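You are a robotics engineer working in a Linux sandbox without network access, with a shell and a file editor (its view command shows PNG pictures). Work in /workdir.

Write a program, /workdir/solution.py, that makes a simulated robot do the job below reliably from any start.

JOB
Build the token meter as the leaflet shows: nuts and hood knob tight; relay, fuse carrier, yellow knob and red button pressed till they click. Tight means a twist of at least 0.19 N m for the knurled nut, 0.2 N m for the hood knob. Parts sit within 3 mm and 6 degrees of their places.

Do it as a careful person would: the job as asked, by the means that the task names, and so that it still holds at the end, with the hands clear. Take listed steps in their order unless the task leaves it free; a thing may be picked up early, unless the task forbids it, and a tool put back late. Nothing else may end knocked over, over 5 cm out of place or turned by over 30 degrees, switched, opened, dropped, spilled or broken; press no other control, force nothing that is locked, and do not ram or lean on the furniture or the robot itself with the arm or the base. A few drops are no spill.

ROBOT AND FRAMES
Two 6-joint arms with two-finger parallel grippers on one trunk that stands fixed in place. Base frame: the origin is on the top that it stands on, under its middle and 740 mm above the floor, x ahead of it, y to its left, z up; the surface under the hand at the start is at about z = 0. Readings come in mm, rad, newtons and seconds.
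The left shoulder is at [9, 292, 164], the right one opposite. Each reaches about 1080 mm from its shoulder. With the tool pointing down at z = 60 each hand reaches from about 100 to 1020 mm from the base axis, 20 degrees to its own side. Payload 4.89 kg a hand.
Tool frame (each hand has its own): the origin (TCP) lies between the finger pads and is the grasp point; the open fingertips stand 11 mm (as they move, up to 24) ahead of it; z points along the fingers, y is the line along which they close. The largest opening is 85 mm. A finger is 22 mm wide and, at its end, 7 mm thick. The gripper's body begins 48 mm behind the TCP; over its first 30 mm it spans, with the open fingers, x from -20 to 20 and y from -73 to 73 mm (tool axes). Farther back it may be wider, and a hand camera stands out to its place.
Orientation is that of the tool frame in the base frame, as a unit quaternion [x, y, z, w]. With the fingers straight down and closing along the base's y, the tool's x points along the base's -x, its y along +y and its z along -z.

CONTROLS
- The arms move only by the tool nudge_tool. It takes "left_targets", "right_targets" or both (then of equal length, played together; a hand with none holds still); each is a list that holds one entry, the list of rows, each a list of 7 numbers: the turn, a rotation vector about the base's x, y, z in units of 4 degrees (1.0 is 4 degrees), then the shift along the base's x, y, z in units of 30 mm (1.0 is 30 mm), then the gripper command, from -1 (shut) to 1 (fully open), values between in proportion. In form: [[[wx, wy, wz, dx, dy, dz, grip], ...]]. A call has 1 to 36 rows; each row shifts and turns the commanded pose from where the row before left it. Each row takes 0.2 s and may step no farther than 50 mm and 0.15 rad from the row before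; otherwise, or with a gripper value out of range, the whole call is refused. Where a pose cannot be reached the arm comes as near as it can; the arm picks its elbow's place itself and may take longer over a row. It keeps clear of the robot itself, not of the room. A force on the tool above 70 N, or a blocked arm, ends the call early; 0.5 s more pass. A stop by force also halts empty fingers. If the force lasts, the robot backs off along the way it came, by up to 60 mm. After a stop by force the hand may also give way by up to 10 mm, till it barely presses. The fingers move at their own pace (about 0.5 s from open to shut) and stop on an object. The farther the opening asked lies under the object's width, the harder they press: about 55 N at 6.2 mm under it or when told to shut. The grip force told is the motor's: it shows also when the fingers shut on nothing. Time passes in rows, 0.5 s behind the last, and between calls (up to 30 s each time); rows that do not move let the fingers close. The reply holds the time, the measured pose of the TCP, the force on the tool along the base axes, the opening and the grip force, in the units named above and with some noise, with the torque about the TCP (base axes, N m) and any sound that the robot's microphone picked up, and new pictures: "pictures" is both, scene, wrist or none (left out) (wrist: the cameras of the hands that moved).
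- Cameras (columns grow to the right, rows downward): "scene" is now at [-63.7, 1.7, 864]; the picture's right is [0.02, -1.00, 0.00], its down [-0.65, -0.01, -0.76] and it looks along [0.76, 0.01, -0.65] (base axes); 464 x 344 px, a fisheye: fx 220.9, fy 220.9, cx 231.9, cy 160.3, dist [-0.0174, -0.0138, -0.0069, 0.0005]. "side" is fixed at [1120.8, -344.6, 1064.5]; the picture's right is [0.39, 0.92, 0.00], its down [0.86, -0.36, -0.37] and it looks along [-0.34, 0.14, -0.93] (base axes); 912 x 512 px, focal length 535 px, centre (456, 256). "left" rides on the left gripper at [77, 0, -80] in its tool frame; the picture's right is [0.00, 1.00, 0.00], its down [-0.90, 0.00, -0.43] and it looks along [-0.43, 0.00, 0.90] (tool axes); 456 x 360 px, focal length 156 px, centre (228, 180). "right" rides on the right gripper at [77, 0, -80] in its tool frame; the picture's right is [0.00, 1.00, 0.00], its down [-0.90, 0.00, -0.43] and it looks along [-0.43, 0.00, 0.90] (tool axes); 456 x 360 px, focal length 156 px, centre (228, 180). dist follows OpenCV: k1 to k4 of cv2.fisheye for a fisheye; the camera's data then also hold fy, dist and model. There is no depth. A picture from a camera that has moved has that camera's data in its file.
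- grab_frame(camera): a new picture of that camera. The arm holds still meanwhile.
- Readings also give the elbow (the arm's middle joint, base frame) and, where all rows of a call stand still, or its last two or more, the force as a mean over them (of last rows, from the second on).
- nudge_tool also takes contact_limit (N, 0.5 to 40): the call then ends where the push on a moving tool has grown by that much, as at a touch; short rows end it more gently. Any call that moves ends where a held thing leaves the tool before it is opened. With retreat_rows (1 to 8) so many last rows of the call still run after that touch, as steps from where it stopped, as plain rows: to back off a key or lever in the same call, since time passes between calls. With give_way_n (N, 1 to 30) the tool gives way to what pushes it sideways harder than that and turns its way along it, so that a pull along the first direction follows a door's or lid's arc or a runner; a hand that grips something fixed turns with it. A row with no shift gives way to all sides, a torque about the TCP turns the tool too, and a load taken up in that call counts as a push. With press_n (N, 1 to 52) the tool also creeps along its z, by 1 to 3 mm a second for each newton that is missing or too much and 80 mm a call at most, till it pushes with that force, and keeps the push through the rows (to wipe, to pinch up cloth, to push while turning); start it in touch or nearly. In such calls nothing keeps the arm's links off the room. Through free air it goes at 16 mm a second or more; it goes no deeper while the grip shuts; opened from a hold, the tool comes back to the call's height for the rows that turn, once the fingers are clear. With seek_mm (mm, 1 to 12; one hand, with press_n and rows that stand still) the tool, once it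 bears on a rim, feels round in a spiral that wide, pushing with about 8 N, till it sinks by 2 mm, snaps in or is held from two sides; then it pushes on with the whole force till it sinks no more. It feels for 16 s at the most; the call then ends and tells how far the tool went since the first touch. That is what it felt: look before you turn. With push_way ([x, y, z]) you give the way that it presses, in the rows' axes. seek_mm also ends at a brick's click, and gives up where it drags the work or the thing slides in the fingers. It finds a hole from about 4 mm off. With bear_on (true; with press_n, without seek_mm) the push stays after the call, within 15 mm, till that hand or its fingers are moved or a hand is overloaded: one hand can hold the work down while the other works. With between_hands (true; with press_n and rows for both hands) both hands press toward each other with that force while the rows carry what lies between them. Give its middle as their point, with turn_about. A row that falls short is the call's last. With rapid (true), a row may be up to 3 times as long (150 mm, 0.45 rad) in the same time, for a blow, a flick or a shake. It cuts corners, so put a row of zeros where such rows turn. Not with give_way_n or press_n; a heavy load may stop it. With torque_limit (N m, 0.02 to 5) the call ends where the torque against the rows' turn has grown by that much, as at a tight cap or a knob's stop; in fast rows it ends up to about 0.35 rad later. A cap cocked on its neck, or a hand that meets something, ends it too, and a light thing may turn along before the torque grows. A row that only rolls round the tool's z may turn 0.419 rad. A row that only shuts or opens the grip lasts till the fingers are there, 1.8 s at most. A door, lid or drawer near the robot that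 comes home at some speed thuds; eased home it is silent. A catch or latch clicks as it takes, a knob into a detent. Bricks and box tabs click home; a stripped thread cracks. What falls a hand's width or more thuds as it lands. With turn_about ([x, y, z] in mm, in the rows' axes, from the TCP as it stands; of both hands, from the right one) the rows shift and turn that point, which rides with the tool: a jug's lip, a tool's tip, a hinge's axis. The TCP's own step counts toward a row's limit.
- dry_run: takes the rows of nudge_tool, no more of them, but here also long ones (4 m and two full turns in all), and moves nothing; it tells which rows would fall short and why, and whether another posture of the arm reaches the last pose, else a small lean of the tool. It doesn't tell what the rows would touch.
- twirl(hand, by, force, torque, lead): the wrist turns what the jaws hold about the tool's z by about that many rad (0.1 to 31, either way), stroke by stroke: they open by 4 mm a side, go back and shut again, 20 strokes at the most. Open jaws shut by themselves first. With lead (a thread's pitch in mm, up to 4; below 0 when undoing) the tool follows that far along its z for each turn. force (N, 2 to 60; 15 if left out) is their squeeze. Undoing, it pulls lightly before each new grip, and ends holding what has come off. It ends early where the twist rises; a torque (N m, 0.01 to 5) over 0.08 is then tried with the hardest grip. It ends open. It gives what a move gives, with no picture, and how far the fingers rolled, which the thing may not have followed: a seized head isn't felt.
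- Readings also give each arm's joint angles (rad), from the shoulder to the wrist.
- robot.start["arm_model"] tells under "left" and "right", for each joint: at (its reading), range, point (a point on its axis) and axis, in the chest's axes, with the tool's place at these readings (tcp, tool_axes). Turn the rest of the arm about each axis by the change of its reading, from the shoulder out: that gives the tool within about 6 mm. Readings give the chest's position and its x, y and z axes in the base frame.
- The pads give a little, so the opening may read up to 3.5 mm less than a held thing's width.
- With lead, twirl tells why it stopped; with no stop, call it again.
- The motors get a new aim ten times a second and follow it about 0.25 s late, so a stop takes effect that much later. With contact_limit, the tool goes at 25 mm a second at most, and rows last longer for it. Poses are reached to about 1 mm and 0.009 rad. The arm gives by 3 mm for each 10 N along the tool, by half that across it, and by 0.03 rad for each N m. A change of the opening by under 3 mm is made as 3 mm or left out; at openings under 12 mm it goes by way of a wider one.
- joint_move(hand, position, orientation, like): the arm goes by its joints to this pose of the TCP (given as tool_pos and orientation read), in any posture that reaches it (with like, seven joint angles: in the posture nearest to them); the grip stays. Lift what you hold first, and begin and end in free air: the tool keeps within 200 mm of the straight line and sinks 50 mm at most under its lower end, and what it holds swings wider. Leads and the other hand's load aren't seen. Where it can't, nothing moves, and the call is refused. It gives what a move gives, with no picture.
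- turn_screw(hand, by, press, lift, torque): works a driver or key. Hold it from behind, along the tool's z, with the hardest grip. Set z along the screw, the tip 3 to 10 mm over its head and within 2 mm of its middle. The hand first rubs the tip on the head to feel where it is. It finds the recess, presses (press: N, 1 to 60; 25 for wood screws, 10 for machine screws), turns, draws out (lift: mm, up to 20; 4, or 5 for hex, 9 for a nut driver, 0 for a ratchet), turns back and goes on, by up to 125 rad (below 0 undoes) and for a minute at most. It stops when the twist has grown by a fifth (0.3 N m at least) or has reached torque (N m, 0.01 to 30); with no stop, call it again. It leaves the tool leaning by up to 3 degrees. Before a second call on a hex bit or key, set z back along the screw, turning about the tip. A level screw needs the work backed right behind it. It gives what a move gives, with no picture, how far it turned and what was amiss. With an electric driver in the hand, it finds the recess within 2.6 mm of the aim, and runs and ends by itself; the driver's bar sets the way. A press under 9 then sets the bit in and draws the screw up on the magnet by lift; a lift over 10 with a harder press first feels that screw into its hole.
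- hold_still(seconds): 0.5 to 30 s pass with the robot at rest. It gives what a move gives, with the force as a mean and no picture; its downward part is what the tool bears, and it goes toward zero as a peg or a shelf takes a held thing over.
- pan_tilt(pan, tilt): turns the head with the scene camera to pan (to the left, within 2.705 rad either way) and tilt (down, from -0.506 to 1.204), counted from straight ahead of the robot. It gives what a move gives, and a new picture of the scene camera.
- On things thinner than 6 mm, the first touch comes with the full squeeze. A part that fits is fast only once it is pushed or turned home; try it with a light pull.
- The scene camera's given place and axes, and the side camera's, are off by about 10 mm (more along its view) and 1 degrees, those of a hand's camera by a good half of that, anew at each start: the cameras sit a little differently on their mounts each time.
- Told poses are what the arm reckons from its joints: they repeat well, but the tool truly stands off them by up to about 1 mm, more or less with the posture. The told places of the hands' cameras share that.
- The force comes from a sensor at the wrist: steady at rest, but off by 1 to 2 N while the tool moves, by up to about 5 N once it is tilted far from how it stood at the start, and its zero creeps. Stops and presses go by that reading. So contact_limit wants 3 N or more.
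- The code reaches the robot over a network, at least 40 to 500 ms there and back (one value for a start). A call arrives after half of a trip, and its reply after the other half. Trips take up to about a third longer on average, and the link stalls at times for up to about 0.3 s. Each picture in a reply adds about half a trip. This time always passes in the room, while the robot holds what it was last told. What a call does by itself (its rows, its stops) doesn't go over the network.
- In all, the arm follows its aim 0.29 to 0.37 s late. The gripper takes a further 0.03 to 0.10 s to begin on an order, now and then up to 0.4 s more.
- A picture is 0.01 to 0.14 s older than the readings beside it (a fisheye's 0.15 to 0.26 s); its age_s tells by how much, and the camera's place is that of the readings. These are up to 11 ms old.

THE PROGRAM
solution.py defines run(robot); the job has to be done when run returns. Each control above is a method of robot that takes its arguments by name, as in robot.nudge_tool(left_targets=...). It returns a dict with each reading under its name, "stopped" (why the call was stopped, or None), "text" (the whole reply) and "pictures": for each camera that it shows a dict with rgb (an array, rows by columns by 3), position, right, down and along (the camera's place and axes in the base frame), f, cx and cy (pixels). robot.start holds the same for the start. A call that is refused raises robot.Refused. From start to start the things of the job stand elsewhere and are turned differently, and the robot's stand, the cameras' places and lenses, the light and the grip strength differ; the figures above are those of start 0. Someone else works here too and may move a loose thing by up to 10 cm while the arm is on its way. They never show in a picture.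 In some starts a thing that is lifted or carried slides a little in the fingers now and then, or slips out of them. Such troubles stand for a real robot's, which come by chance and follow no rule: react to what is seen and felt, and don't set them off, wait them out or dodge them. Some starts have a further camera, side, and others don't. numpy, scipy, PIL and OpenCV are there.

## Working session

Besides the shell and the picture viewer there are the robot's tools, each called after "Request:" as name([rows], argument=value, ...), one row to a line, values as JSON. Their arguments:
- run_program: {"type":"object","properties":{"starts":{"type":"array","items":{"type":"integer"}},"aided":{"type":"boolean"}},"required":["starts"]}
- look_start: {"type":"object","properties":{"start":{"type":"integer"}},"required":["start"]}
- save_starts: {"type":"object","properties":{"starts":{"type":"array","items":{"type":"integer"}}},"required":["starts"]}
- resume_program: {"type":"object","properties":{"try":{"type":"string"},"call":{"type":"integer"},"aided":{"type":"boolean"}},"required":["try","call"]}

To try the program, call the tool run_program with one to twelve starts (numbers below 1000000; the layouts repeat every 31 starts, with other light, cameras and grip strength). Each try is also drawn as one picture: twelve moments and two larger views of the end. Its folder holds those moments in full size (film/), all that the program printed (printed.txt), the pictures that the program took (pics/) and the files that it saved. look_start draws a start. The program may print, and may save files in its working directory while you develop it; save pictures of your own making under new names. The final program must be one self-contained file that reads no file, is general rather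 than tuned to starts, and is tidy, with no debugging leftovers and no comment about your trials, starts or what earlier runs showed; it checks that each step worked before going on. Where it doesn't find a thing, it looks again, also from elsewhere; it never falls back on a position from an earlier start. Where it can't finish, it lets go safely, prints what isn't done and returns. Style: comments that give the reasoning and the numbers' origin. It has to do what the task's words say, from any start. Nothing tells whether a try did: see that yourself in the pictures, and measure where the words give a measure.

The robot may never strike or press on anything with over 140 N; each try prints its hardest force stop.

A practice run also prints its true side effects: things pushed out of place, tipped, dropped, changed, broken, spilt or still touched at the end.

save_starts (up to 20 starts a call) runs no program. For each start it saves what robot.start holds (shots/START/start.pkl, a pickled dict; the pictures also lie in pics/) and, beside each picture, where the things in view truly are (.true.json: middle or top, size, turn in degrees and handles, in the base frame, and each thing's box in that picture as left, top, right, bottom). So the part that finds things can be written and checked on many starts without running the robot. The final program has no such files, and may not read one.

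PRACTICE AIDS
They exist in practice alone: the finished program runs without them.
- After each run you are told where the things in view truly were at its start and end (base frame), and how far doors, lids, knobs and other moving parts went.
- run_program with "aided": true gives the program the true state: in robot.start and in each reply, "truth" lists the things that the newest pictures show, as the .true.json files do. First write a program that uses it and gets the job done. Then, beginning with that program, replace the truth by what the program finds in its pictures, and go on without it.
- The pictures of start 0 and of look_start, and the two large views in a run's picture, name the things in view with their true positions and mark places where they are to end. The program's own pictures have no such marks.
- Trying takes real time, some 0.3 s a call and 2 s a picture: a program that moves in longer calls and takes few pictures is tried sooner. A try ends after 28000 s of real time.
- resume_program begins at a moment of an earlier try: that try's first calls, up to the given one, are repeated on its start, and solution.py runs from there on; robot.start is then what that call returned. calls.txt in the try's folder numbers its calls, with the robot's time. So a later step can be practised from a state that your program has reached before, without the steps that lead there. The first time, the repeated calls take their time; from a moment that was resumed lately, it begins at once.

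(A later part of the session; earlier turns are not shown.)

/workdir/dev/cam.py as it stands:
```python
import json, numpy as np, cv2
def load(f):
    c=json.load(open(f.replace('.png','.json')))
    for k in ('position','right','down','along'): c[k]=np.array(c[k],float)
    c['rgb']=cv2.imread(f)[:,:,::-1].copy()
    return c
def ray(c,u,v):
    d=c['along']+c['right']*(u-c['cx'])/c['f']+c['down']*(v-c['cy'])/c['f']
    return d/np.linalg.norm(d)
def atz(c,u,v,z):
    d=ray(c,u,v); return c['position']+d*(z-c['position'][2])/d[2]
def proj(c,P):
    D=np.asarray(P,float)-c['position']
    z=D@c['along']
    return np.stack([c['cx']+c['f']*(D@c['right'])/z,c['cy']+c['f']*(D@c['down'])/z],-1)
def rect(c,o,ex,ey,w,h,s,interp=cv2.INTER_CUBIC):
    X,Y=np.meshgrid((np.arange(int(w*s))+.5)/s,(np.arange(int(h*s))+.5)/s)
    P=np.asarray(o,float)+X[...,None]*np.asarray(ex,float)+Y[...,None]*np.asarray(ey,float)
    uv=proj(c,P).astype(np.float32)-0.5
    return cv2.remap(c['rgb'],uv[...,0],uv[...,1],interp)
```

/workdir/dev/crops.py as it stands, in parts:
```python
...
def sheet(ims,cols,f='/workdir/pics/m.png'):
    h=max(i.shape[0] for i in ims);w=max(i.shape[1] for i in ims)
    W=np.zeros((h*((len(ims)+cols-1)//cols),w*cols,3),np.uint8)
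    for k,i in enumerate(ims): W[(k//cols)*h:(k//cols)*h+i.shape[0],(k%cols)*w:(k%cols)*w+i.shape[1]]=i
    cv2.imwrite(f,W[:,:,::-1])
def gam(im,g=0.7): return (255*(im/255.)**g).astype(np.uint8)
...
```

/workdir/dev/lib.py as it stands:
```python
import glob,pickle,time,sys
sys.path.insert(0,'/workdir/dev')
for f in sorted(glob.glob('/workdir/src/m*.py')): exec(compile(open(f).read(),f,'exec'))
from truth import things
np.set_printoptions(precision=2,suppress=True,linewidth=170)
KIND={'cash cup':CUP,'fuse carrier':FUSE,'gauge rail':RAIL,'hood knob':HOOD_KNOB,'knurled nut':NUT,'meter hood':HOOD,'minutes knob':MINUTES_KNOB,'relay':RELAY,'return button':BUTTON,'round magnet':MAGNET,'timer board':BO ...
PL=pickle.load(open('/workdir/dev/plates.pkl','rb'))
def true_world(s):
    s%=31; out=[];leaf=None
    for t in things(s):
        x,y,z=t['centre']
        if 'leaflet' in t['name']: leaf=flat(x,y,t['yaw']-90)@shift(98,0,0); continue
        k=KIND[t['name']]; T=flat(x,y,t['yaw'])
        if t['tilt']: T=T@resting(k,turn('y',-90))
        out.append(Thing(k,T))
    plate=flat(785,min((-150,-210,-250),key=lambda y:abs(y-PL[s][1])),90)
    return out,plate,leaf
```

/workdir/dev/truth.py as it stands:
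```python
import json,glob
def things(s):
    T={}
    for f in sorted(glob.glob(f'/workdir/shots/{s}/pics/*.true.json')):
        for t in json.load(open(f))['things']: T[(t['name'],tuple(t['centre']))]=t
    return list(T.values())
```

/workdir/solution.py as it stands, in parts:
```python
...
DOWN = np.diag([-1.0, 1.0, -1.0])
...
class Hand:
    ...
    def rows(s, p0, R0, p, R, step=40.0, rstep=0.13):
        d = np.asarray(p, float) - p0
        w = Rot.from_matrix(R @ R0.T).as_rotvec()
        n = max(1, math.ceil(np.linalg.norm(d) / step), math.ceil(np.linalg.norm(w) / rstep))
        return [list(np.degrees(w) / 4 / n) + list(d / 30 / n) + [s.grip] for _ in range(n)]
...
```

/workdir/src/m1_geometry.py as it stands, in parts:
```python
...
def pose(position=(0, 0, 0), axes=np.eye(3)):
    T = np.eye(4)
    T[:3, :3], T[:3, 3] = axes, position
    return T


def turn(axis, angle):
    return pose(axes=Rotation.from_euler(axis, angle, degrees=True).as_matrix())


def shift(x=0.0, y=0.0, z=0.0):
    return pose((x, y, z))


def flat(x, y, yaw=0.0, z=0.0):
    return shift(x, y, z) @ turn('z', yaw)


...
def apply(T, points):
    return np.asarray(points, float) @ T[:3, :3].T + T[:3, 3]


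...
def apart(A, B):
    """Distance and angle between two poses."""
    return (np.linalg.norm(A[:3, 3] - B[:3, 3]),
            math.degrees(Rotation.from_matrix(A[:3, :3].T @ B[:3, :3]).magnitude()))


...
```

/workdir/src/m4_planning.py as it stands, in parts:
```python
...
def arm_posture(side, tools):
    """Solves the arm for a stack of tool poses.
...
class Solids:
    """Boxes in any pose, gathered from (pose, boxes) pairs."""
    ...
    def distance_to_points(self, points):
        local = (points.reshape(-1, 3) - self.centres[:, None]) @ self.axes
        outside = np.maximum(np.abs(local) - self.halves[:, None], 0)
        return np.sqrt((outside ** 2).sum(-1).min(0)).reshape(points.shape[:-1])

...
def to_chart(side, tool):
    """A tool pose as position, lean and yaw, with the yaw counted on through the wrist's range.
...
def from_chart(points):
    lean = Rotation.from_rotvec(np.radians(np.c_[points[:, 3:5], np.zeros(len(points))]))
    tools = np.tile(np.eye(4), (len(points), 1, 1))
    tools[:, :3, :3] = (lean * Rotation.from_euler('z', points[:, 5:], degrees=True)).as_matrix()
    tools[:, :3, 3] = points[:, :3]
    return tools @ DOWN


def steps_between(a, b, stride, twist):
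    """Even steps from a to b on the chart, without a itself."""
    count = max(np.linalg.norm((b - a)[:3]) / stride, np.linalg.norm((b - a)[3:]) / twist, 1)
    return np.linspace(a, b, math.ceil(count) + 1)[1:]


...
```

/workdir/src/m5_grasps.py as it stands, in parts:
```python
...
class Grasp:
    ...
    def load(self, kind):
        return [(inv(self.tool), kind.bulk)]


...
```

```bash
cd /workdir; ls runs/008_start0/film runs/005_start0/film; python3 - <<'EOF'
import sys; sys.path.insert(0,'dev')
from crops import *
ims=[]
for s in (0,2,5,11,13,20,21,9):
    for c in ('left','right'):
        ims.append(gam(load(f'shots/{s}/pics/000_{c}.png')['rgb']))
sheet(ims,4)
EOF
```

```text
runs/005_start0/film:
00_0s.png
01_7s.png
02_13s.png
03_20s.png
04_26s.png
05_33s.png
06_38s.png
07_45s.png
08_54s.png
09_60s.png
10_66s.png
11_70s.png

runs/008_start0/film:
00_0s.png
01_24s.png
02_48s.png
03_65s.png
04_69s.png
05_73s.png
06_78s.png
07_82s.png
08_87s.png
09_91s.png
10_96s.png
11_100s.png
```

View /workdir/pics/m.png

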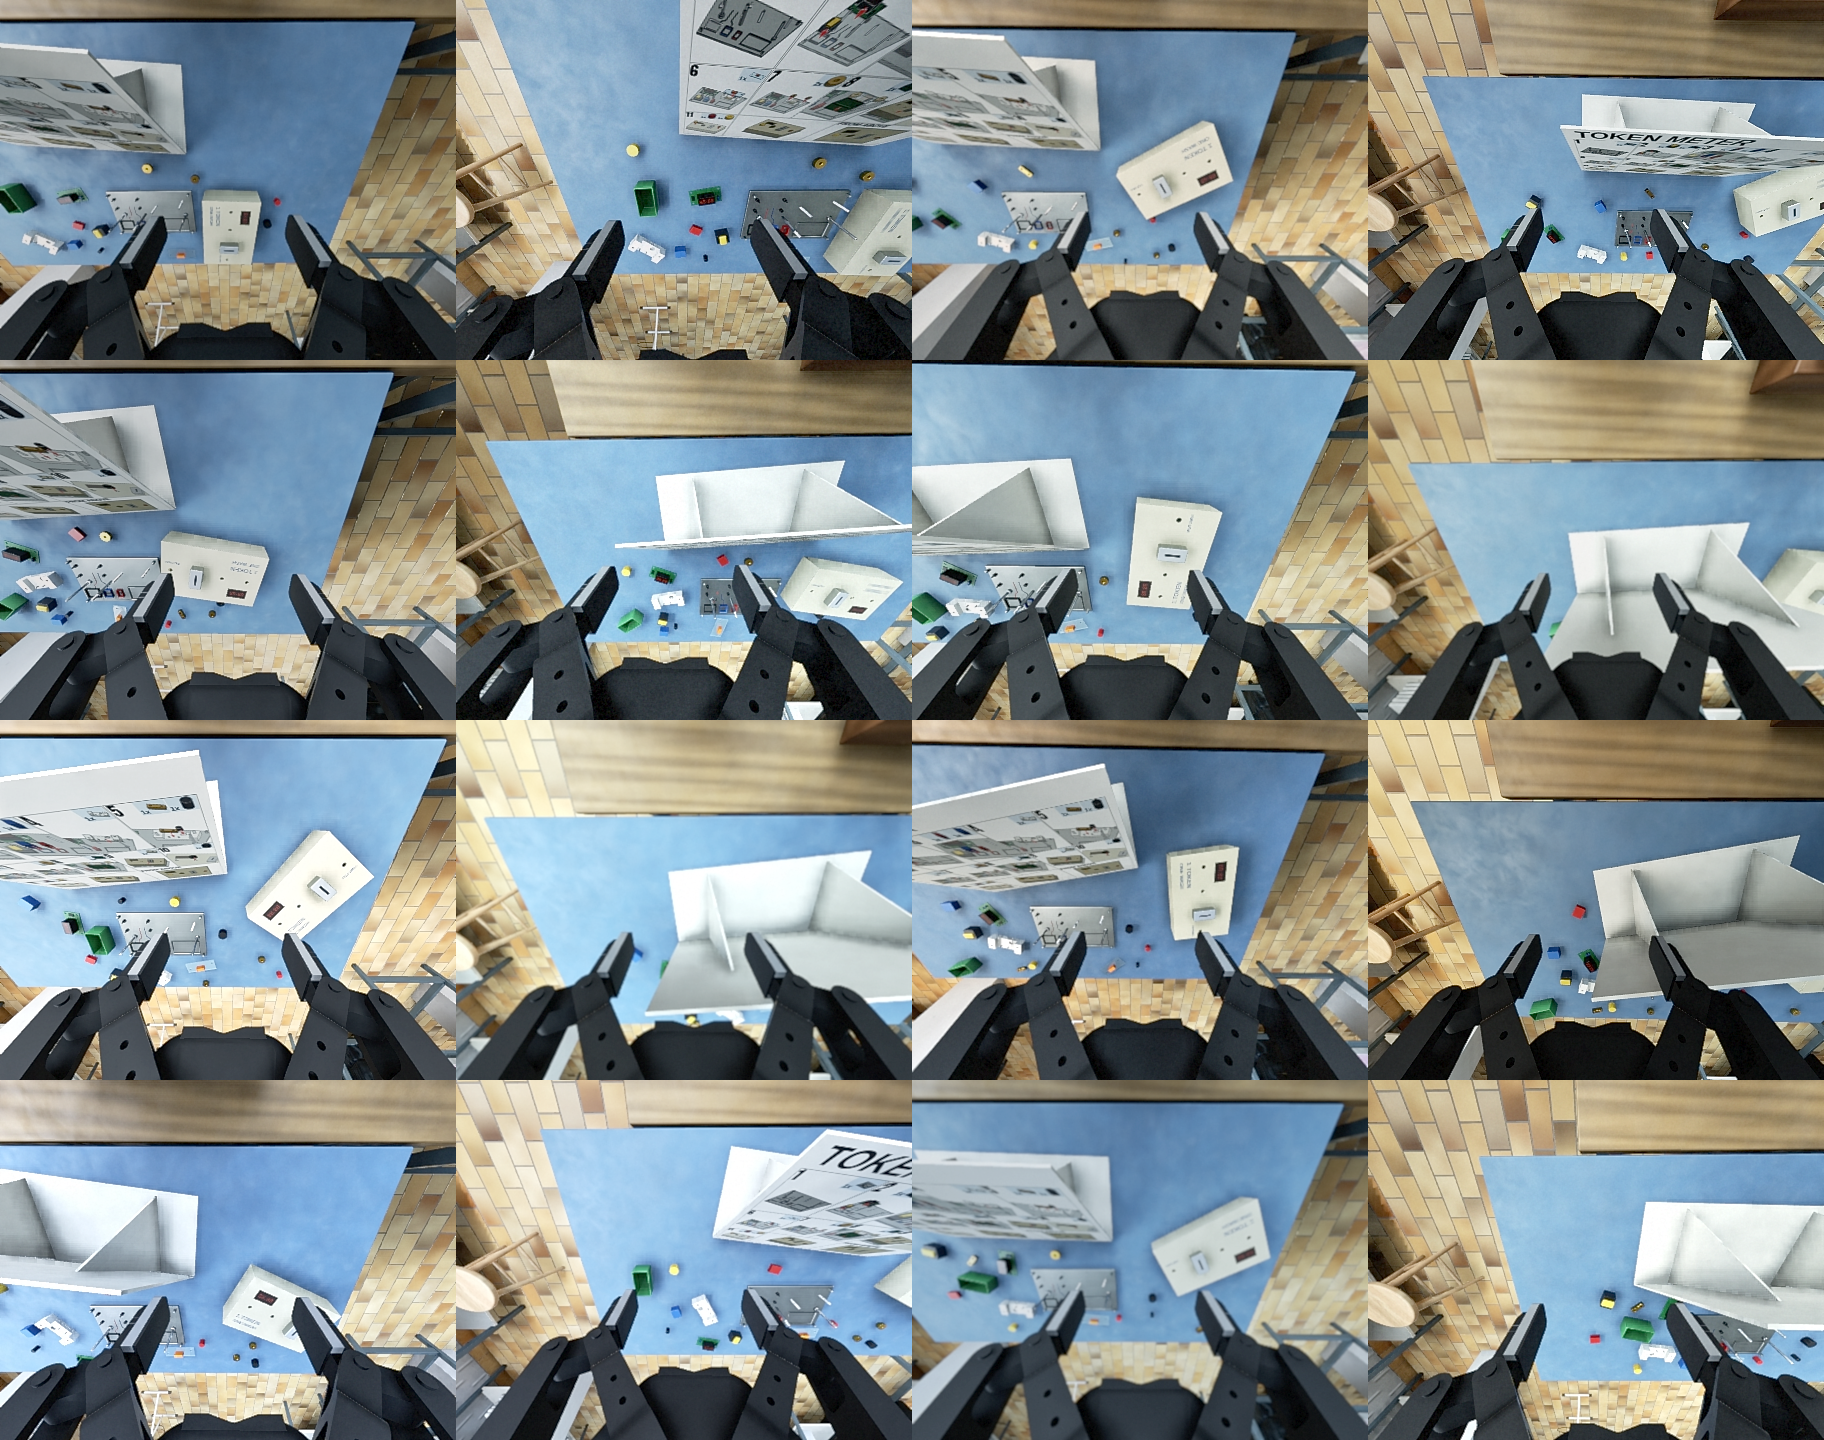

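View /workdir/runs/008_start0/film.png

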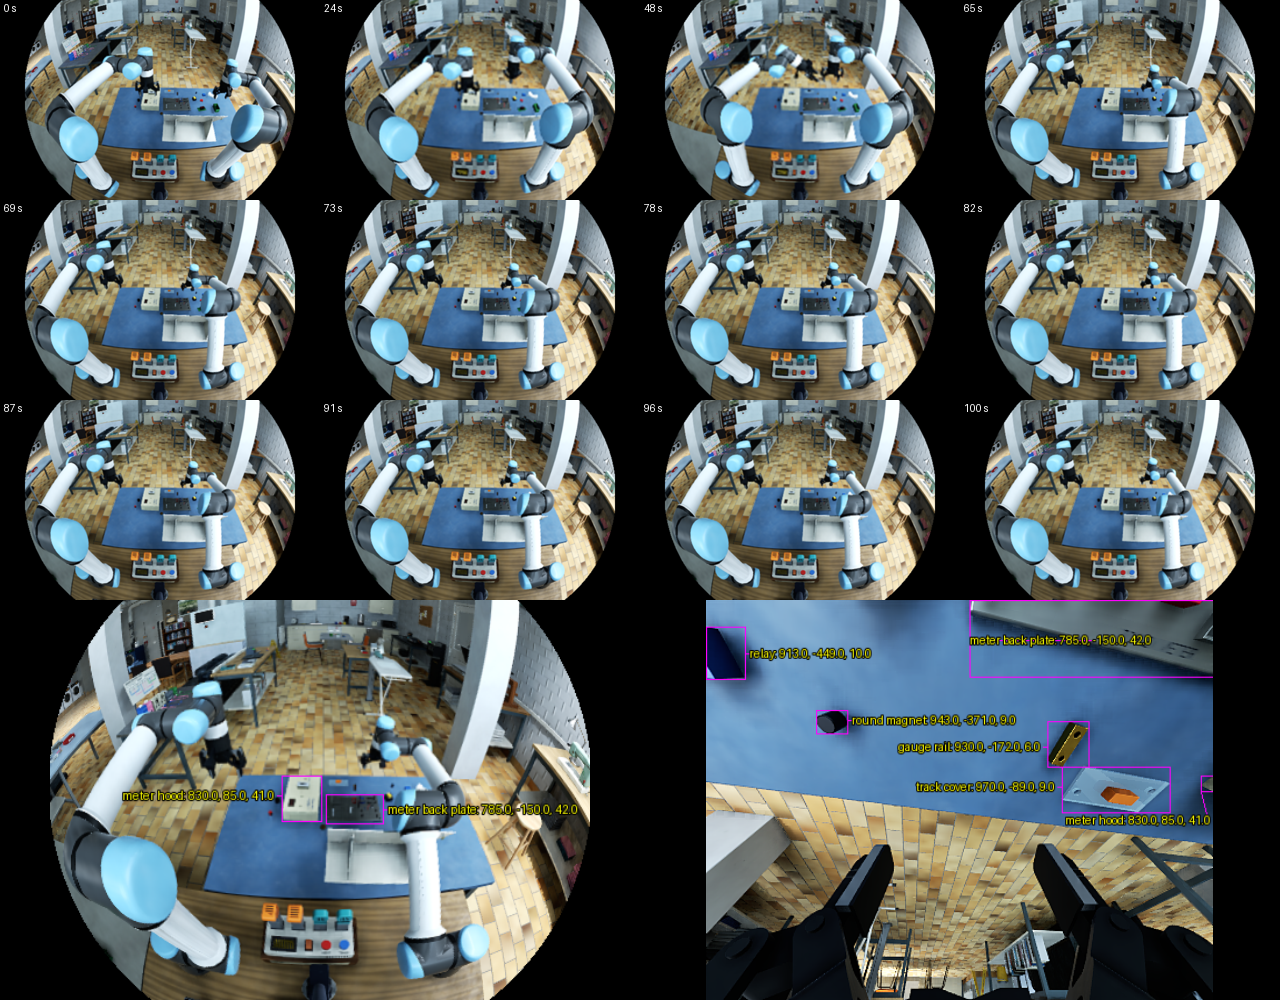

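```bash
cd /workdir/dev; cat > e5.py <<'EOF'
import pickle
class H:
    def __init__(s,robot,side):
        s.robot,s.side,s.grip=robot,side,1.0; s.read(robot.start); s.aim=s.T.copy()
    def read(s,r):
        s.r=r; s.T=pose(r[s.side+'_tool_pos'],Rotation.from_quat(r[s.side+'_orientation']).as_matrix()); s.F=np.array(r[s.side+'_ft_force'])
    def go(s,T,stride=40,still=0,**k):
        P=from_chart(steps_between(to_chart(s.side,s.aim),to_chart(s.side,T),stride,7)); rows=[];A=s.aim
        for B in P:
            rows.append([*np.degrees(Rotation.from_matrix(B[:3,:3]@A[:3,:3].T).as_rotvec())/4,*(B[:3,3]-A[:3,3])/30,s.grip]);A=B
        rows+=[[0]*6+[s.grip]]*still
        for i in range(0,len(rows),36):
            r=s.robot.nudge_tool(**{s.side+'_targets':[[[float(x) for x in w] for w in rows[i:i+36]]]},**k); s.read(r)
            if r['stopped']: s.aim=s.T.copy(); return r
        s.aim=T; return r
def tl(x,y,z,lean=0,az=0): return flat(x,y,az,z)@turn('y',-lean)@DOWN
def dists(side,T,leaf):
    room=Solids([(leaf@LEAFLET_BOARD,[box(-2,0,4,420,0,297)])])
    links=arm_posture(side,T[None])[0]; out=[]
    for n,(a,b,r) in zip('up el fore w1 w2 w3'.split(),links):
        d=room.distance_to_points(np.linspace(np.reshape(a,(-1,3))[0],b[0],101)); out.append(f'{n} {d.min():.1f}@{d.argmin()}')
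    return ' '.join(out)
def creep(h,f,leaf,n=70):
    h.go(shift(z=90)@f(0)); h.go(f(0),still=2); last=''
    for k in range(1,n):
        if arm_posture(h.side,f(k)[None])[2][0]<-4: print('  reach end',last); break
        r=h.go(f(k)); e=apart(h.T,f(k))
        if r['stopped'] or e[0]>2.2:
            print('  before',last); print('  TOUCH',k,np.round(e,1),dists(h.side,f(k),leaf),r['stopped']); break
        last=dists(h.side,f(k),leaf)
    else: print('  no touch',last)
    h.go(f(max(k-8,0))); h.go(shift(z=90)@f(0))
def run(robot):
    h=H(robot,'right'); g=H(robot,'left')
    key=tuple(round(x) for x in robot.start['right_tool_pos'][:2]); s=KEYS[key]; leaf=np.array(LEAF[s])
    h.go(shift(z=380-h.T[2,3])@h.aim); g.go(shift(z=380-g.T[2,3])@g.aim); g.go(tl(500,450,380))
    y=leaf[1,3]-40
    if s==0:
        h.grip=-1
        for dx in (-185,-165,-150,-135,-90):
            p=apply(leaf,(dx,-60,0)); h.go(tl(p[0],p[1],320),still=2); print('err',np.round(h.T[:3,3]-h.aim[:3,3],2))
            r=h.go(tl(p[0],p[1],235 if dx<-140 else 160),stride=10,contact_limit=3); print('probe',dx,np.round(h.T[:3,3],1),'tip z',round(h.T[2,3]-24.3,1),h.F,r['text'] if dx==-150 else r['stopped']); h.go(tl(p[0],p[1],320))
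        h.grip=1
        for k in range(6):
            r=h.go(tl(700+31.3*k,-300+20*k,200-9*k,0,17*k-40),still=k%3); print('err',k%3,np.round(h.T[:3,3]-h.aim[:3,3],2),np.round(apart(h.T,h.aim)[1],2),end=' ')
            h.read(robot.hold_still(seconds=1)); print(np.round(h.T[:3,3]-h.aim[:3,3],2),np.round(apart(h.T,h.aim)[1],2))
        h.go(tl(700,-300,330))
        print('wrist to face'); creep(h,lambda k:tl(730-2*k,-340,90,35,-10),leaf)
        print('wrist3 to face'); h.go(tl(680,-340,250,0,170)); creep(h,lambda k:tl(640-2*k,-340,70,0,170),leaf,40)
        h.go(tl(680,-340,330))
    else: h.go(tl(700,y,380))
    for lean in ((12,30) if s!=11 else ()):
        print('outward',lean); creep(h,lambda k:tl(850+lean*2.5+2*k,y,80,lean,5),leaf)
    print('leaning'); creep(h,lambda k:tl(930,y,85,15+0.7*k,5),leaf,55)
    h.go(tl(700,y,330)); h.go(tl(600,-600,330))
    print('left arm past the end')
    g.go(tl(700,300,300)); g.go(tl(860,150,280,30,-30))
    creep(g,lambda k:tl(800,leaf[1,3]+220-3*k,130,40,-35),leaf,60)
EOF
python3 - <<'EOF'
from lib import *
S=(0,11,16,23)
K={tuple(round(x) for x in pickle.load(open(f'../shots/{s}/start.pkl','rb'))['right_tool_pos'][:2]):s for s in S}
src=''.join(open(f).read() for f in sorted(glob.glob('../src/m*.py')))+f'\nKEYS={K}\nLEAF={ {s:true_world(s)[2].tolist() for s in S} }\n'+open('e5.py').read()
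open('../solution.py','w').write(src)
EOF
```

```text
(no output)
```

Request:
run_program(starts=[0,11,16,23], aided=true)

```text
start 0: the program ran to its end; ended at 228 s after 161 calls; force stops 0; side effects: none; picture: runs/009_start0/film.png
truly, at the start (base frame, mm): timer board middle [723.0, -383.0, 13.0], turned 101.0 degrees; transformer middle [847.0, -331.0, 16.0], turned 103.0 degrees; token track middle [899.0, -547.0, 12.0], turned 51.0 degrees; gauge rail middle [930.0, -172.0, 6.0], turned -4.0 degrees; round magnet middle [943.0, -371.0, 9.0], turned 0.0 degrees; track cover middle [970.0, -89.0, 9.0], turned 89.0 degrees; cash cup middle [717.0, -526.0, 20.0], turned -177.0 degrees; meter hood middle [830.0, 85.0, 41.0], turned -3.0 degrees; relay middle [913.0, -449.0, 10.0], turned -85.0 degrees; fuse carrier middle [831.0, -405.0, 6.0], turned -115.0 degrees; knurled nut middle [665.0, -10.0, 8.0], turned -143.0 degrees; knurled nut middle [632.0, -134.0, 8.0], turned 57.0 degrees; hood knob middle [828.0, 209.0, 9.0], turned 165.0 degrees; minutes knob middle [601.0, -546.0, 9.0], turned 175.0 degrees; return button middle [742.0, 229.0, 9.0], turned -81.0 degrees; meter leaflet middle [486.0, -231.0, 133.0], turned 86.0 degrees
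truly, at the end (base frame, mm): timer board middle [723.0, -383.0, 13.0], turned 101.0 degrees; transformer middle [847.0, -331.0, 16.0], turned 103.0 degrees; token track middle [899.0, -547.0, 12.0], turned 51.0 degrees; gauge rail middle [930.0, -172.0, 6.0], turned -4.0 degrees; round magnet middle [943.0, -371.0, 9.0], turned 0.0 degrees; track cover middle [970.0, -89.0, 9.0], turned 89.0 degrees; cash cup middle [717.0, -526.0, 20.0], turned -177.0 degrees; meter hood middle [830.0, 85.0, 41.0], turned -3.0 degrees; relay middle [913.0, -449.0, 10.0], turned -85.0 degrees; fuse carrier middle [831.0, -405.0, 6.0], turned -115.0 degrees; knurled nut middle [665.0, -10.0, 8.0], turned -143.0 degrees; knurled nut middle [632.0, -134.0, 8.0], turned 57.0 degrees; hood knob middle [828.0, 209.0, 9.0], turned 165.0 degrees; minutes knob middle [601.0, -546.0, 9.0], turned 175.0 degrees; return button middle [742.0, 229.0, 9.0], turned -81.0 degrees; meter back plate middle [785.0, -150.0, 42.0], turned 90.0 degrees
0.13 -0.4 ]
probe -150 [ 429.8 -287.2  289.2] tip z 264.9 [ 0.4 -0.2  0.4] time_s: 24.2
left_tool_pos: [499.2, 450.2, 379.7]
left_orientation: [0.0, 1.0, 0.0, -0.001]
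left_ft_force: [-0.2, -0.8, 0.1]
left_moment: [0.11, -0.03, 0.01]
left_finger_gap: 85.2
left_grip_force: 0.1
left_joint angles: [-0.377, -0.166, 0.0, 1.639, 1.471, 1.571, -0.379]
left_elbow: [-2.9, 386.9, 583.1]
right_tool_pos: [429.8, -287.2, 289.2]
right_orientation: [0.0, 1.0, 0.0, 0.0]
right_ft_force: [0.4, -0.2, 0.4]
right_moment: [0.01, 0.07, 0.01]
right_finger_gap: 0.0
right_grip_force: 44.6
right_joint angles: [-0.003, -0.286, 0.0, 1.96, 1.674, 1.571, -0.003]
right_elbow: [-59.9, -412.8, 572.0]
right joints allow a turn about the tool's z of: [2.967, -2.967]
chest position: [0.0, -0.1, 163.9]
chest axes: [[1.0, 0.0, 0.0], [0.0, 1.0, 0.0], [0.0, 0.0, 1.0]]
head pan, tilt: [0.017, 0.703]
stopped in row 5 (right hand): the force on the tool changed by as much as was asked; the commanded pose now lies on the row's line, as far along as the tool got
err [-0.3   0.57 -0.2 ]
probe -135 [ 445.  -287.8  280.9] tip z 256.6 [ 0.5  0.1 -0.4] stopped in row 5 (right hand): the force on the tool changed by as much as was asked; the commanded pose now lies on the row's line, as far along as the tool got
err [-0.4  -0.49  0.2 ]
probe -90 [ 489.9 -292.1  196.9] tip z 172.6 [-0.1  0.3 -0.9] stopped in row 14 (right hand): the force on the tool changed by as much as was asked; the commanded pose now lies on the row's line, as far along as the tool got
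err 0 [-0.1  0.7  0.8] 0.38 [-0.5  0.6  0.8] 0.43
err 1 [-0.5  1.   1.1] 0.36 [-0.5  0.9  1.2] 0.36
err 2 [-0.8  1.3  1.1] 0.48 [-0.8  1.2  1.2] 0.48
err 0 [-0.7  1.1  0.7] 0.18 [-0.6  0.9  0.9] 0.18
err 1 [-1.4  1.   0.3] 0.21 [-1.2  1.2  0.5] 0.29
err 2 [-1.3  1.1  0.9] 0.26 [-1.4  1.1  0.9] 0.26
wrist to face
  before up 297.3@53 el 358.9@0 fore 6.0@100 w1 6.0@0 w2 0.0@7 w3 89.1@0
  TOUCH 38 [2.3 0.4] up 298.0@52 el 360.0@0 fore 7.8@100 w1 7.8@0 w2 0.0@9 w3 87.4@0 None
wrist3 to face
  reach end 
outward 12
  before 
  TOUCH 1 [2.9 0.4] up 174.9@80 el 191.2@0 fore 150.9@30 w1 276.5@100 w2 276.5@0 w3 339.6@100 None
outward 30
  before 
  TOUCH 1 [2.5 0.3] up 163.9@81 el 179.9@0 fore 130.1@32 w1 236.4@100 w2 236.4@0 w3 335.7@100 None
leaning
  before 
  TOUCH 1 [2.5 0.5] up 143.3@83 el 157.1@0 fore 138.6@19 w1 303.9@100 w2 303.9@0 w3 375.0@100 None
left arm past the end
  no touch up 245.0@100 el 243.5@100 fore 172.5@65 w1 131.2@100 w2 131.2@0 w3 222.4@0

start 11: the program ran to its end; ended at 144 s after 122 calls; force stops 0; side effects: none; picture: runs/009_start11/film.png
truly, at the start (base frame, mm): timer board middle [736.0, -360.0, 13.0], turned 56.0 degrees; transformer middle [961.0, -523.0, 16.0], turned -175.0 degrees; token track middle [849.0, -368.0, 12.0], turned -95.0 degrees; gauge rail middle [921.0, -375.0, 6.0], turned -153.0 degrees; round magnet middle [974.0, -425.0, 9.0], turned -22.0 degrees; track cover middle [938.0, -102.0, 9.0], turned -73.0 degrees; cash cup middle [843.0, -488.0, 20.0], turned 19.0 degrees; meter hood middle [661.0, 172.0, 41.0], turned 175.0 degrees; relay middle [975.0, -367.0, 10.0], turned 84.0 degrees; fuse carrier middle [957.0, -285.0, 6.0], turned -154.0 degrees; knurled nut middle [905.0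, -246.0, 8.0], turned -163.0 degrees; knurled nut middle [746.0, 21.0, 8.0], turned -42.0 degrees; hood knob middle [881.0, 289.0, 9.0], turned 166.0 degrees; minutes knob middle [729.0, -562.0, 9.0], turned -4.0 degrees; return button middle [959.0, -8.0, 9.0], turned -162.0 degrees; meter leaflet middle [571.0, -222.0, 133.0], turned 93.0 degrees
truly, at the end (base frame, mm): timer board middle [736.0, -360.0, 13.0], turned 56.0 degrees; transformer middle [961.0, -523.0, 16.0], turned -175.0 degrees; token track middle [849.0, -368.0, 12.0], turned -95.0 degrees; gauge rail middle [921.0, -375.0, 6.0], turned -153.0 degrees; round magnet middle [974.0, -425.0, 9.0], turned -22.0 degrees; track cover middle [938.0, -102.0, 9.0], turned -73.0 degrees; cash cup middle [843.0, -488.0, 20.0], turned 19.0 degrees; meter hood middle [661.0, 172.0, 41.0], turned 175.0 degrees; relay middle [975.0, -367.0, 10.0], turned 84.0 degrees; fuse carrier middle [957.0, -285.0, 6.0], turned -154.0 degrees; knurled nut middle [905.0, -246.0, 8.0], turned -163.0 degrees; knurled nut middle [746.0, 21.0, 8.0], turned -42.0 degrees; hood knob middle [881.0, 289.0, 9.0], turned 166.0 degrees; minutes knob middle [729.0, -562.0, 9.0], turned -4.0 degrees; return button middle [959.0, -8.0, 9.0], turned -162.0 degrees; meter back plate middle [785.0, -150.0, 42.0], turned 90.0 degrees
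leaning
  before up 213.8@99 el 213.6@100 fore 35.1@55 w1 91.9@0 w2 95.5@0 w3 191.1@0
  TOUCH 47 [3.  0.5] up 212.6@99 el 212.4@100 fore 33.4@54 w1 89.5@0 w2 93.1@0 w3 188.2@0 None
left arm past the end
  no touch up 295.7@100 el 295.2@100 fore 146.1@85 w1 74.9@100 w2 74.9@0 w3 162.9@0

start 16: the program ran to its end; ended at 240 s after 247 calls; force stops 0; side effects: none; picture: runs/009_start16/film.png
truly, at the start (base frame, mm): timer board middle [663.0, -496.0, 13.0], turned 177.0 degrees; transformer middle [757.0, -436.0, 16.0], turned -79.0 degrees; token track middle [858.0, -513.0, 12.0], turned 167.0 degrees; gauge rail middle [753.0, -571.0, 6.0], turned -127.0 degrees; round magnet middle [842.0, -16.0, 9.0], turned -73.0 degrees; track cover middle [937.0, -162.0, 9.0], turned 27.0 degrees; cash cup middle [829.0, -684.0, 20.0], turned 79.0 degrees; meter hood middle [816.0, 154.0, 41.0], turned -82.0 degrees; relay middle [680.0, -318.0, 10.0], turned -179.0 degrees; fuse carrier middle [679.0, -587.0, 6.0], turned 37.0 degrees; knurled nut middle [963.0, -406.0, 8.0], turned -57.0 degrees; knurled nut middle [939.0, 136.0, 8.0], turned 7.0 degrees; hood knob middle [743.0, -64.0, 9.0], turned -32.0 degrees; minutes knob middle [625.0, -586.0, 9.0], turned 166.0 degrees; return button middle [935.0, -88.0, 9.0], turned 176.0 degrees; meter leaflet middle [542.0, -212.0, 133.0], turned 87.0 degrees
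truly, at the end (base frame, mm): timer board middle [663.0, -496.0, 13.0], turned 177.0 degrees; transformer middle [757.0, -436.0, 16.0], turned -79.0 degrees; token track middle [858.0, -513.0, 12.0], turned 167.0 degrees; gauge rail middle [753.0, -571.0, 6.0], turned -127.0 degrees; round magnet middle [842.0, -16.0, 9.0], turned -73.0 degrees; track cover middle [937.0, -162.0, 9.0], turned 27.0 degrees; cash cup middle [829.0, -684.0, 20.0], turned 79.0 degrees; meter hood middle [816.0, 154.0, 41.0], turned -82.0 degrees; relay middle [680.0, -318.0, 10.0], turned -179.0 degrees; fuse carrier middle [679.0, -587.0, 6.0], turned 37.0 degrees; knurled nut middle [963.0, -406.0, 8.0], turned -57.0 degrees; knurled nut middle [939.0, 136.0, 8.0], turned 7.0 degrees; hood knob middle [743.0, -64.0, 9.0], turned -32.0 degrees; minutes knob middle [625.0, -586.0, 9.0], turned 166.0 degrees; return button middle [935.0, -88.0, 9.0], turned 176.0 degrees; meter back plate middle [785.0, -250.0, 42.0], turned 90.0 degrees
outward 12
  before up 75.8@100 el 70.9@0 fore 61.2@9 w1 317.5@100 w2 317.5@0 w3 380.7@100
  TOUCH 54 [4.5 0.4] up 71.5@100 el 66.6@0 fore 57.8@8 w1 319.3@100 w2 319.3@0 w3 382.4@100 None
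outward 30
  before up 79.0@100 el 74.6@0 fore 58.1@12 w1 280.8@100 w2 280.8@0 w3 380.1@100
  TOUCH 56 [2.9 0.2] up 75.8@100 el 71.3@0 fore 55.8@11 w1 282.5@100 w2 282.5@0 w3 381.9@100 None
leaning
  no touch up 181.5@94 el 179.0@0 fore 55.4@43 w1 107.0@100 w2 107.0@0 w3 199.1@0
left arm past the end
  no touch up 283.2@100 el 283.1@97 fore 140.3@77 w1 84.6@100 w2 84.6@0 w3 176.0@0

start 23: the program ran to its end; ended at 247 s after 236 calls; force stops 0; side effects: none; picture: runs/009_start23/film.png
truly, at the start (base frame, mm): timer board middle [924.0, -445.0, 13.0], turned 106.0 degrees; transformer middle [770.0, -613.0, 16.0], turned -91.0 degrees; token track middle [613.0, -549.0, 12.0], turned 26.0 degrees; gauge rail middle [768.0, -469.0, 6.0], turned -13.0 degrees; round magnet middle [827.0, -405.0, 9.0], turned -178.0 degrees; track cover middle [921.0, -174.0, 9.0], turned 89.0 degrees; cash cup middle [909.0, -545.0, 20.0], turned 2.0 degrees; meter hood middle [780.0, 73.0, 41.0], turned -3.0 degrees; relay middle [885.0, -698.0, 10.0], turned 136.0 degrees; fuse carrier middle [659.0, -474.0, 6.0], turned 9.0 degrees; knurled nut middle [893.0, -57.0, 8.0], turned -15.0 degrees; knurled nut middle [958.0, 35.0, 8.0], turned 5.0 degrees; hood knob middle [635.0, -58.0, 9.0], turned -153.0 degrees; minutes knob middle [954.0, -317.0, 9.0], turned -148.0 degrees; return button middle [867.0, 210.0, 9.0], turned -28.0 degrees; meter leaflet middle [465.0, -267.0, 133.0], turned 93.0 degrees
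truly, at the end (base frame, mm): timer board middle [924.0, -445.0, 13.0], turned 106.0 degrees; transformer middle [770.0, -613.0, 16.0], turned -91.0 degrees; token track middle [613.0, -549.0, 12.0], turned 26.0 degrees; gauge rail middle [768.0, -469.0, 6.0], turned -13.0 degrees; round magnet middle [827.0, -405.0, 9.0], turned -178.0 degrees; track cover middle [921.0, -174.0, 9.0], turned 89.0 degrees; cash cup middle [909.0, -545.0, 20.0], turned 2.0 degrees; meter hood middle [780.0, 73.0, 41.0], turned -3.0 degrees; relay middle [885.0, -698.0, 10.0], turned 136.0 degrees; fuse carrier middle [659.0, -474.0, 6.0], turned 9.0 degrees; knurled nut middle [893.0, -57.0, 8.0], turned -15.0 degrees; knurled nut middle [958.0, 35.0, 8.0], turned 5.0 degrees; hood knob middle [635.0, -58.0, 9.0], turned -153.0 degrees; minutes knob middle [954.0, -317.0, 9.0], turned -148.0 degrees; return button middle [867.0, 210.0, 9.0], turned -28.0 degrees; meter back plate middle [785.0, -250.0, 42.0], turned 90.0 degrees
outward 12
  before up 70.9@85 el 94.2@0 fore 94.2@0 w1 363.1@0 w2 371.5@0 w3 434.9@100
  TOUCH 49 [2.3 0.1] up 68.1@85 el 91.5@0 fore 91.5@0 w1 364.9@0 w2 373.2@0 w3 436.6@100 None
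outward 30
  before up 70.4@84 el 94.1@0 fore 93.1@3 w1 323.3@0 w2 332.5@0 w3 432.2@74
  TOUCH 50 [2.4 0.2] up 68.1@85 el 91.9@0 fore 91.2@3 w1 325.0@0 w2 334.2@0 w3 433.9@73 None
leaning
  no touch up 137.1@78 el 163.5@100 fore 94.2@35 w1 157.4@0 w2 168.4@0 w3 260.5@0
left arm past the end
  no touch up 230.4@100 el 226.3@100 fore 215.0@63 w1 168.4@100 w2 168.4@0 w3 254.6@0
```

```bash
cd /workdir; head -8 runs/009_start0/printed.txt; cat runs/009_start0/calls.txt | head -40 | cut -c1-220
```

```text
err [-0.53  0.09 -0.7 ]
probe -185 [ 394.7 -284.4  234.7] tip z 210.4 [0.8 1.  0.1] None
err [-0.48  0.28 -0.7 ]
probe -165 [ 414.9 -285.8  250. ] tip z 225.7 [0.4 0.7 0.5] stopped in row 9 (right hand): the force on the tool changed by as much as was asked; the commanded pose now lies on the row's line, as far along as the tool got
err [-0.04  0.13 -0.4 ]
probe -150 [ 429.8 -287.2  289.2] tip z 264.9 [ 0.4 -0.2  0.4] time_s: 24.2
left_tool_pos: [499.2, 450.2, 379.7]
left_orientation: [0.0, 1.0, 0.0, -0.001]
1 1.4 s nudge_tool
2 2.6 s nudge_tool
3 5.4 s nudge_tool
4 8.1 s nudge_tool
5 12.3 s nudge_tool
6 13.8 s nudge_tool
7 15.2 s nudge_tool
8 19.1 s nudge_tool
9 20.4 s nudge_tool
10 21.8 s nudge_tool
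11 24.2 s nudge_tool
12 25.2 s nudge_tool
13 26.6 s nudge_tool
14 29.4 s nudge_tool
15 30.4 s nudge_tool
16 32.0 s nudge_tool
17 38.1 s nudge_tool
18 39.7 s nudge_tool
19 41.9 s nudge_tool
20 43.6 s hold_still
21 45.2 s nudge_tool
22 46.9 s hold_still
23 48.7 s nudge_tool
24 50.4 s hold_still
25 52.0 s nudge_tool
26 53.7 s hold_still
27 55.3 s nudge_tool
28 57.0 s hold_still
29 58.8 s nudge_tool
30 60.5 s hold_still
31 62.7 s nudge_tool
32 64.7 s nudge_tool
33 66.5 s nudge_tool
34 67.6 s nudge_tool
35 68.6 s nudge_tool
36 69.6 s nudge_tool
37 70.7 s nudge_tool
38 71.7 s nudge_tool
39 72.7 s nudge_tool
40 73.9 s nudge_tool
```

View /workdir/runs/009_start0/film.png

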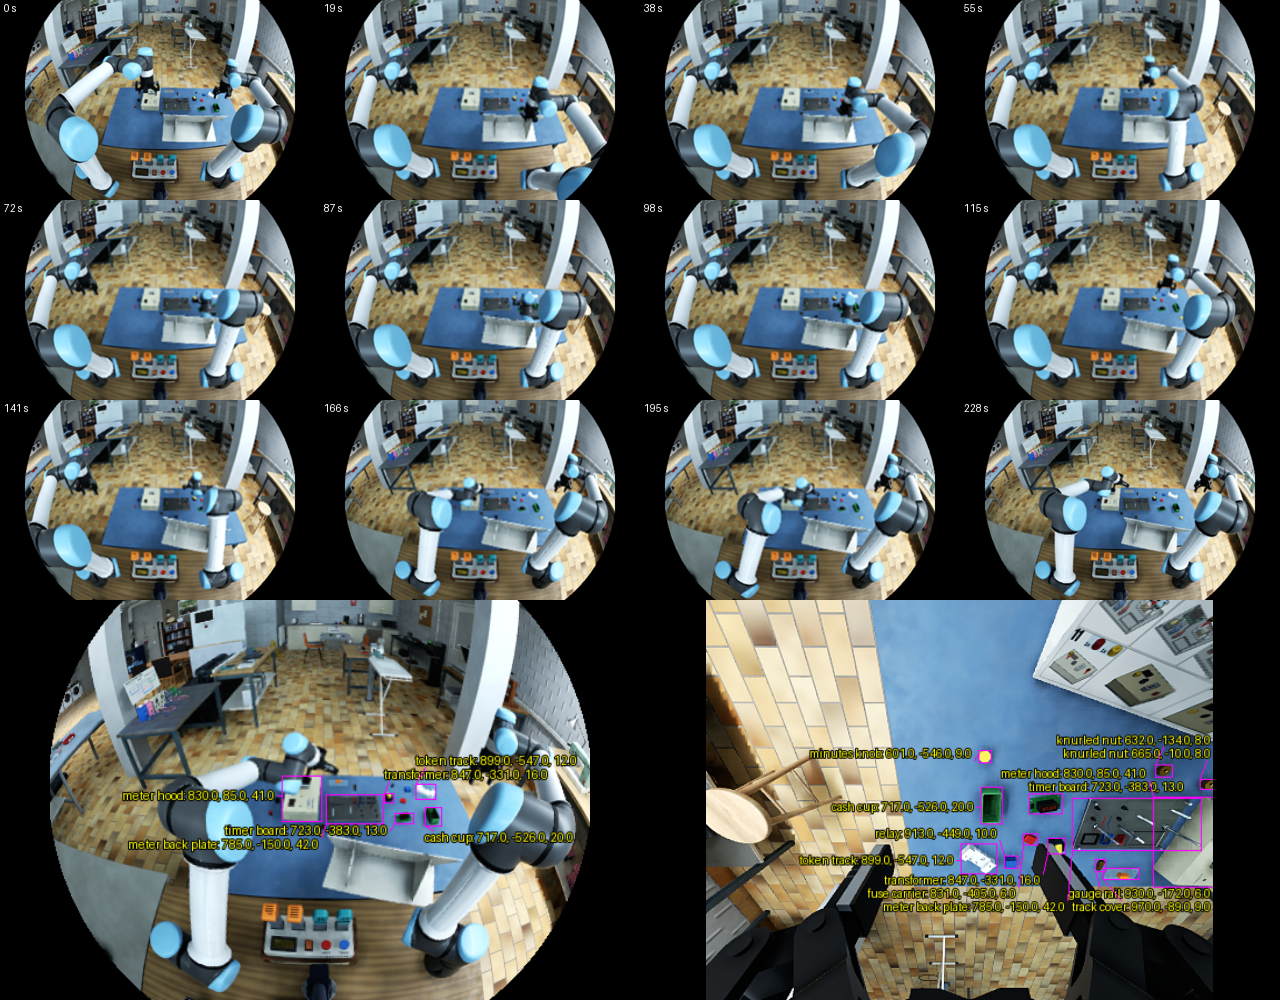

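View /workdir/runs/009_start11/film.png

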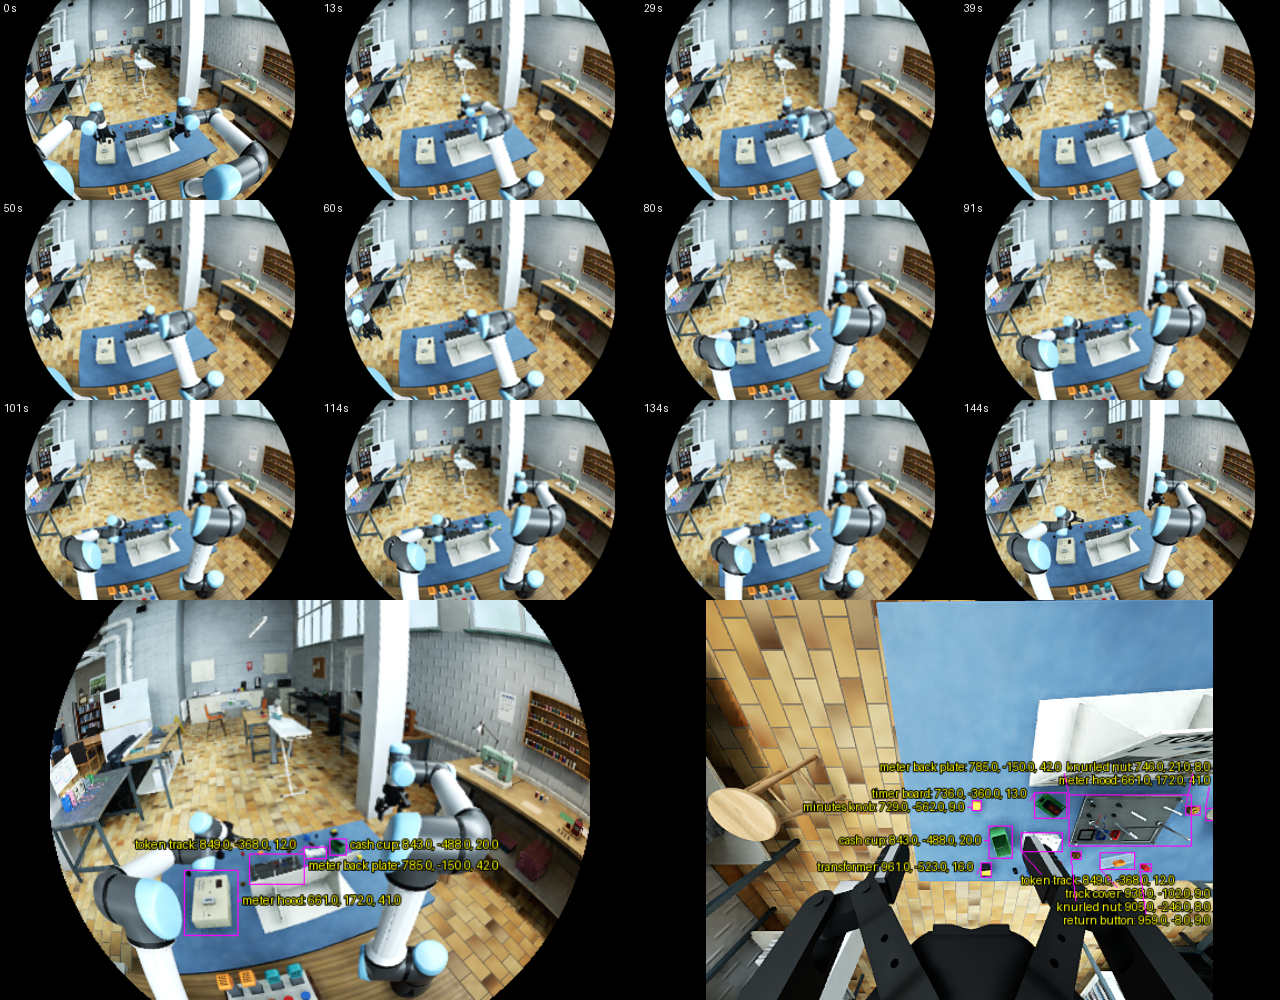

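```bash
cd /workdir/dev
python3 - <<'EOF'
s=open('e5.py').read()
s=s[:s.index('def dists')]+'''
def err(h):
    return np.round(h.T[:3,3]-h.aim[:3,3],2),np.round(np.degrees(Rotation.from_matrix(h.T[:3,:3]@h.aim[:3,:3].T).as_rotvec()),2)
def run(robot):
    h=H(robot,'right'); g=H(robot,'left')
    h.go(shift(z=380-h.T[2,3])@h.aim); g.go(shift(z=380-g.T[2,3])@g.aim); g.go(tl(500,450,380))
    h.go(tl(760,-200,380,0,90)); h.go(tl(800,-200,160,0,90)); print('arrive',*err(h))
    for k in range(3): h.go(h.aim); print('zero',*err(h))
    for ax in (0,1):
        for d in [.3]*6+[-.3]*6+[1,1,-1,-1]:
            h.go(shift(*(np.eye(3)[ax]*d))@h.aim); print('xy'[ax],d,*err(h))
    for d in [.2]*4+[-.2]*4:
        h.go(h.aim@turn('z',-d)); print('yaw',d,*err(h))
    for d in [-3]*8+[20,-20,20,-20]:
        h.go(shift(z=d)@h.aim,stride=10); print('z',d,*err(h))
    for d in [20,-20,20,-20]:
        h.go(shift(z=d)@h.aim,stride=10,contact_limit=5); print('zc',d,*err(h))
    for k in range(4):
        h.go(shift(-77*(k%2),77*(1-k%2),60)@h.aim); h.go(tl(800,-200,160,0,90)); print('return',*err(h))
    print(h.r.keys())
'''
open('e6.py','w').write(s)
EOF
cat ../src/m*.py e6.py > ../solution.py
```

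```text
(no output)
```

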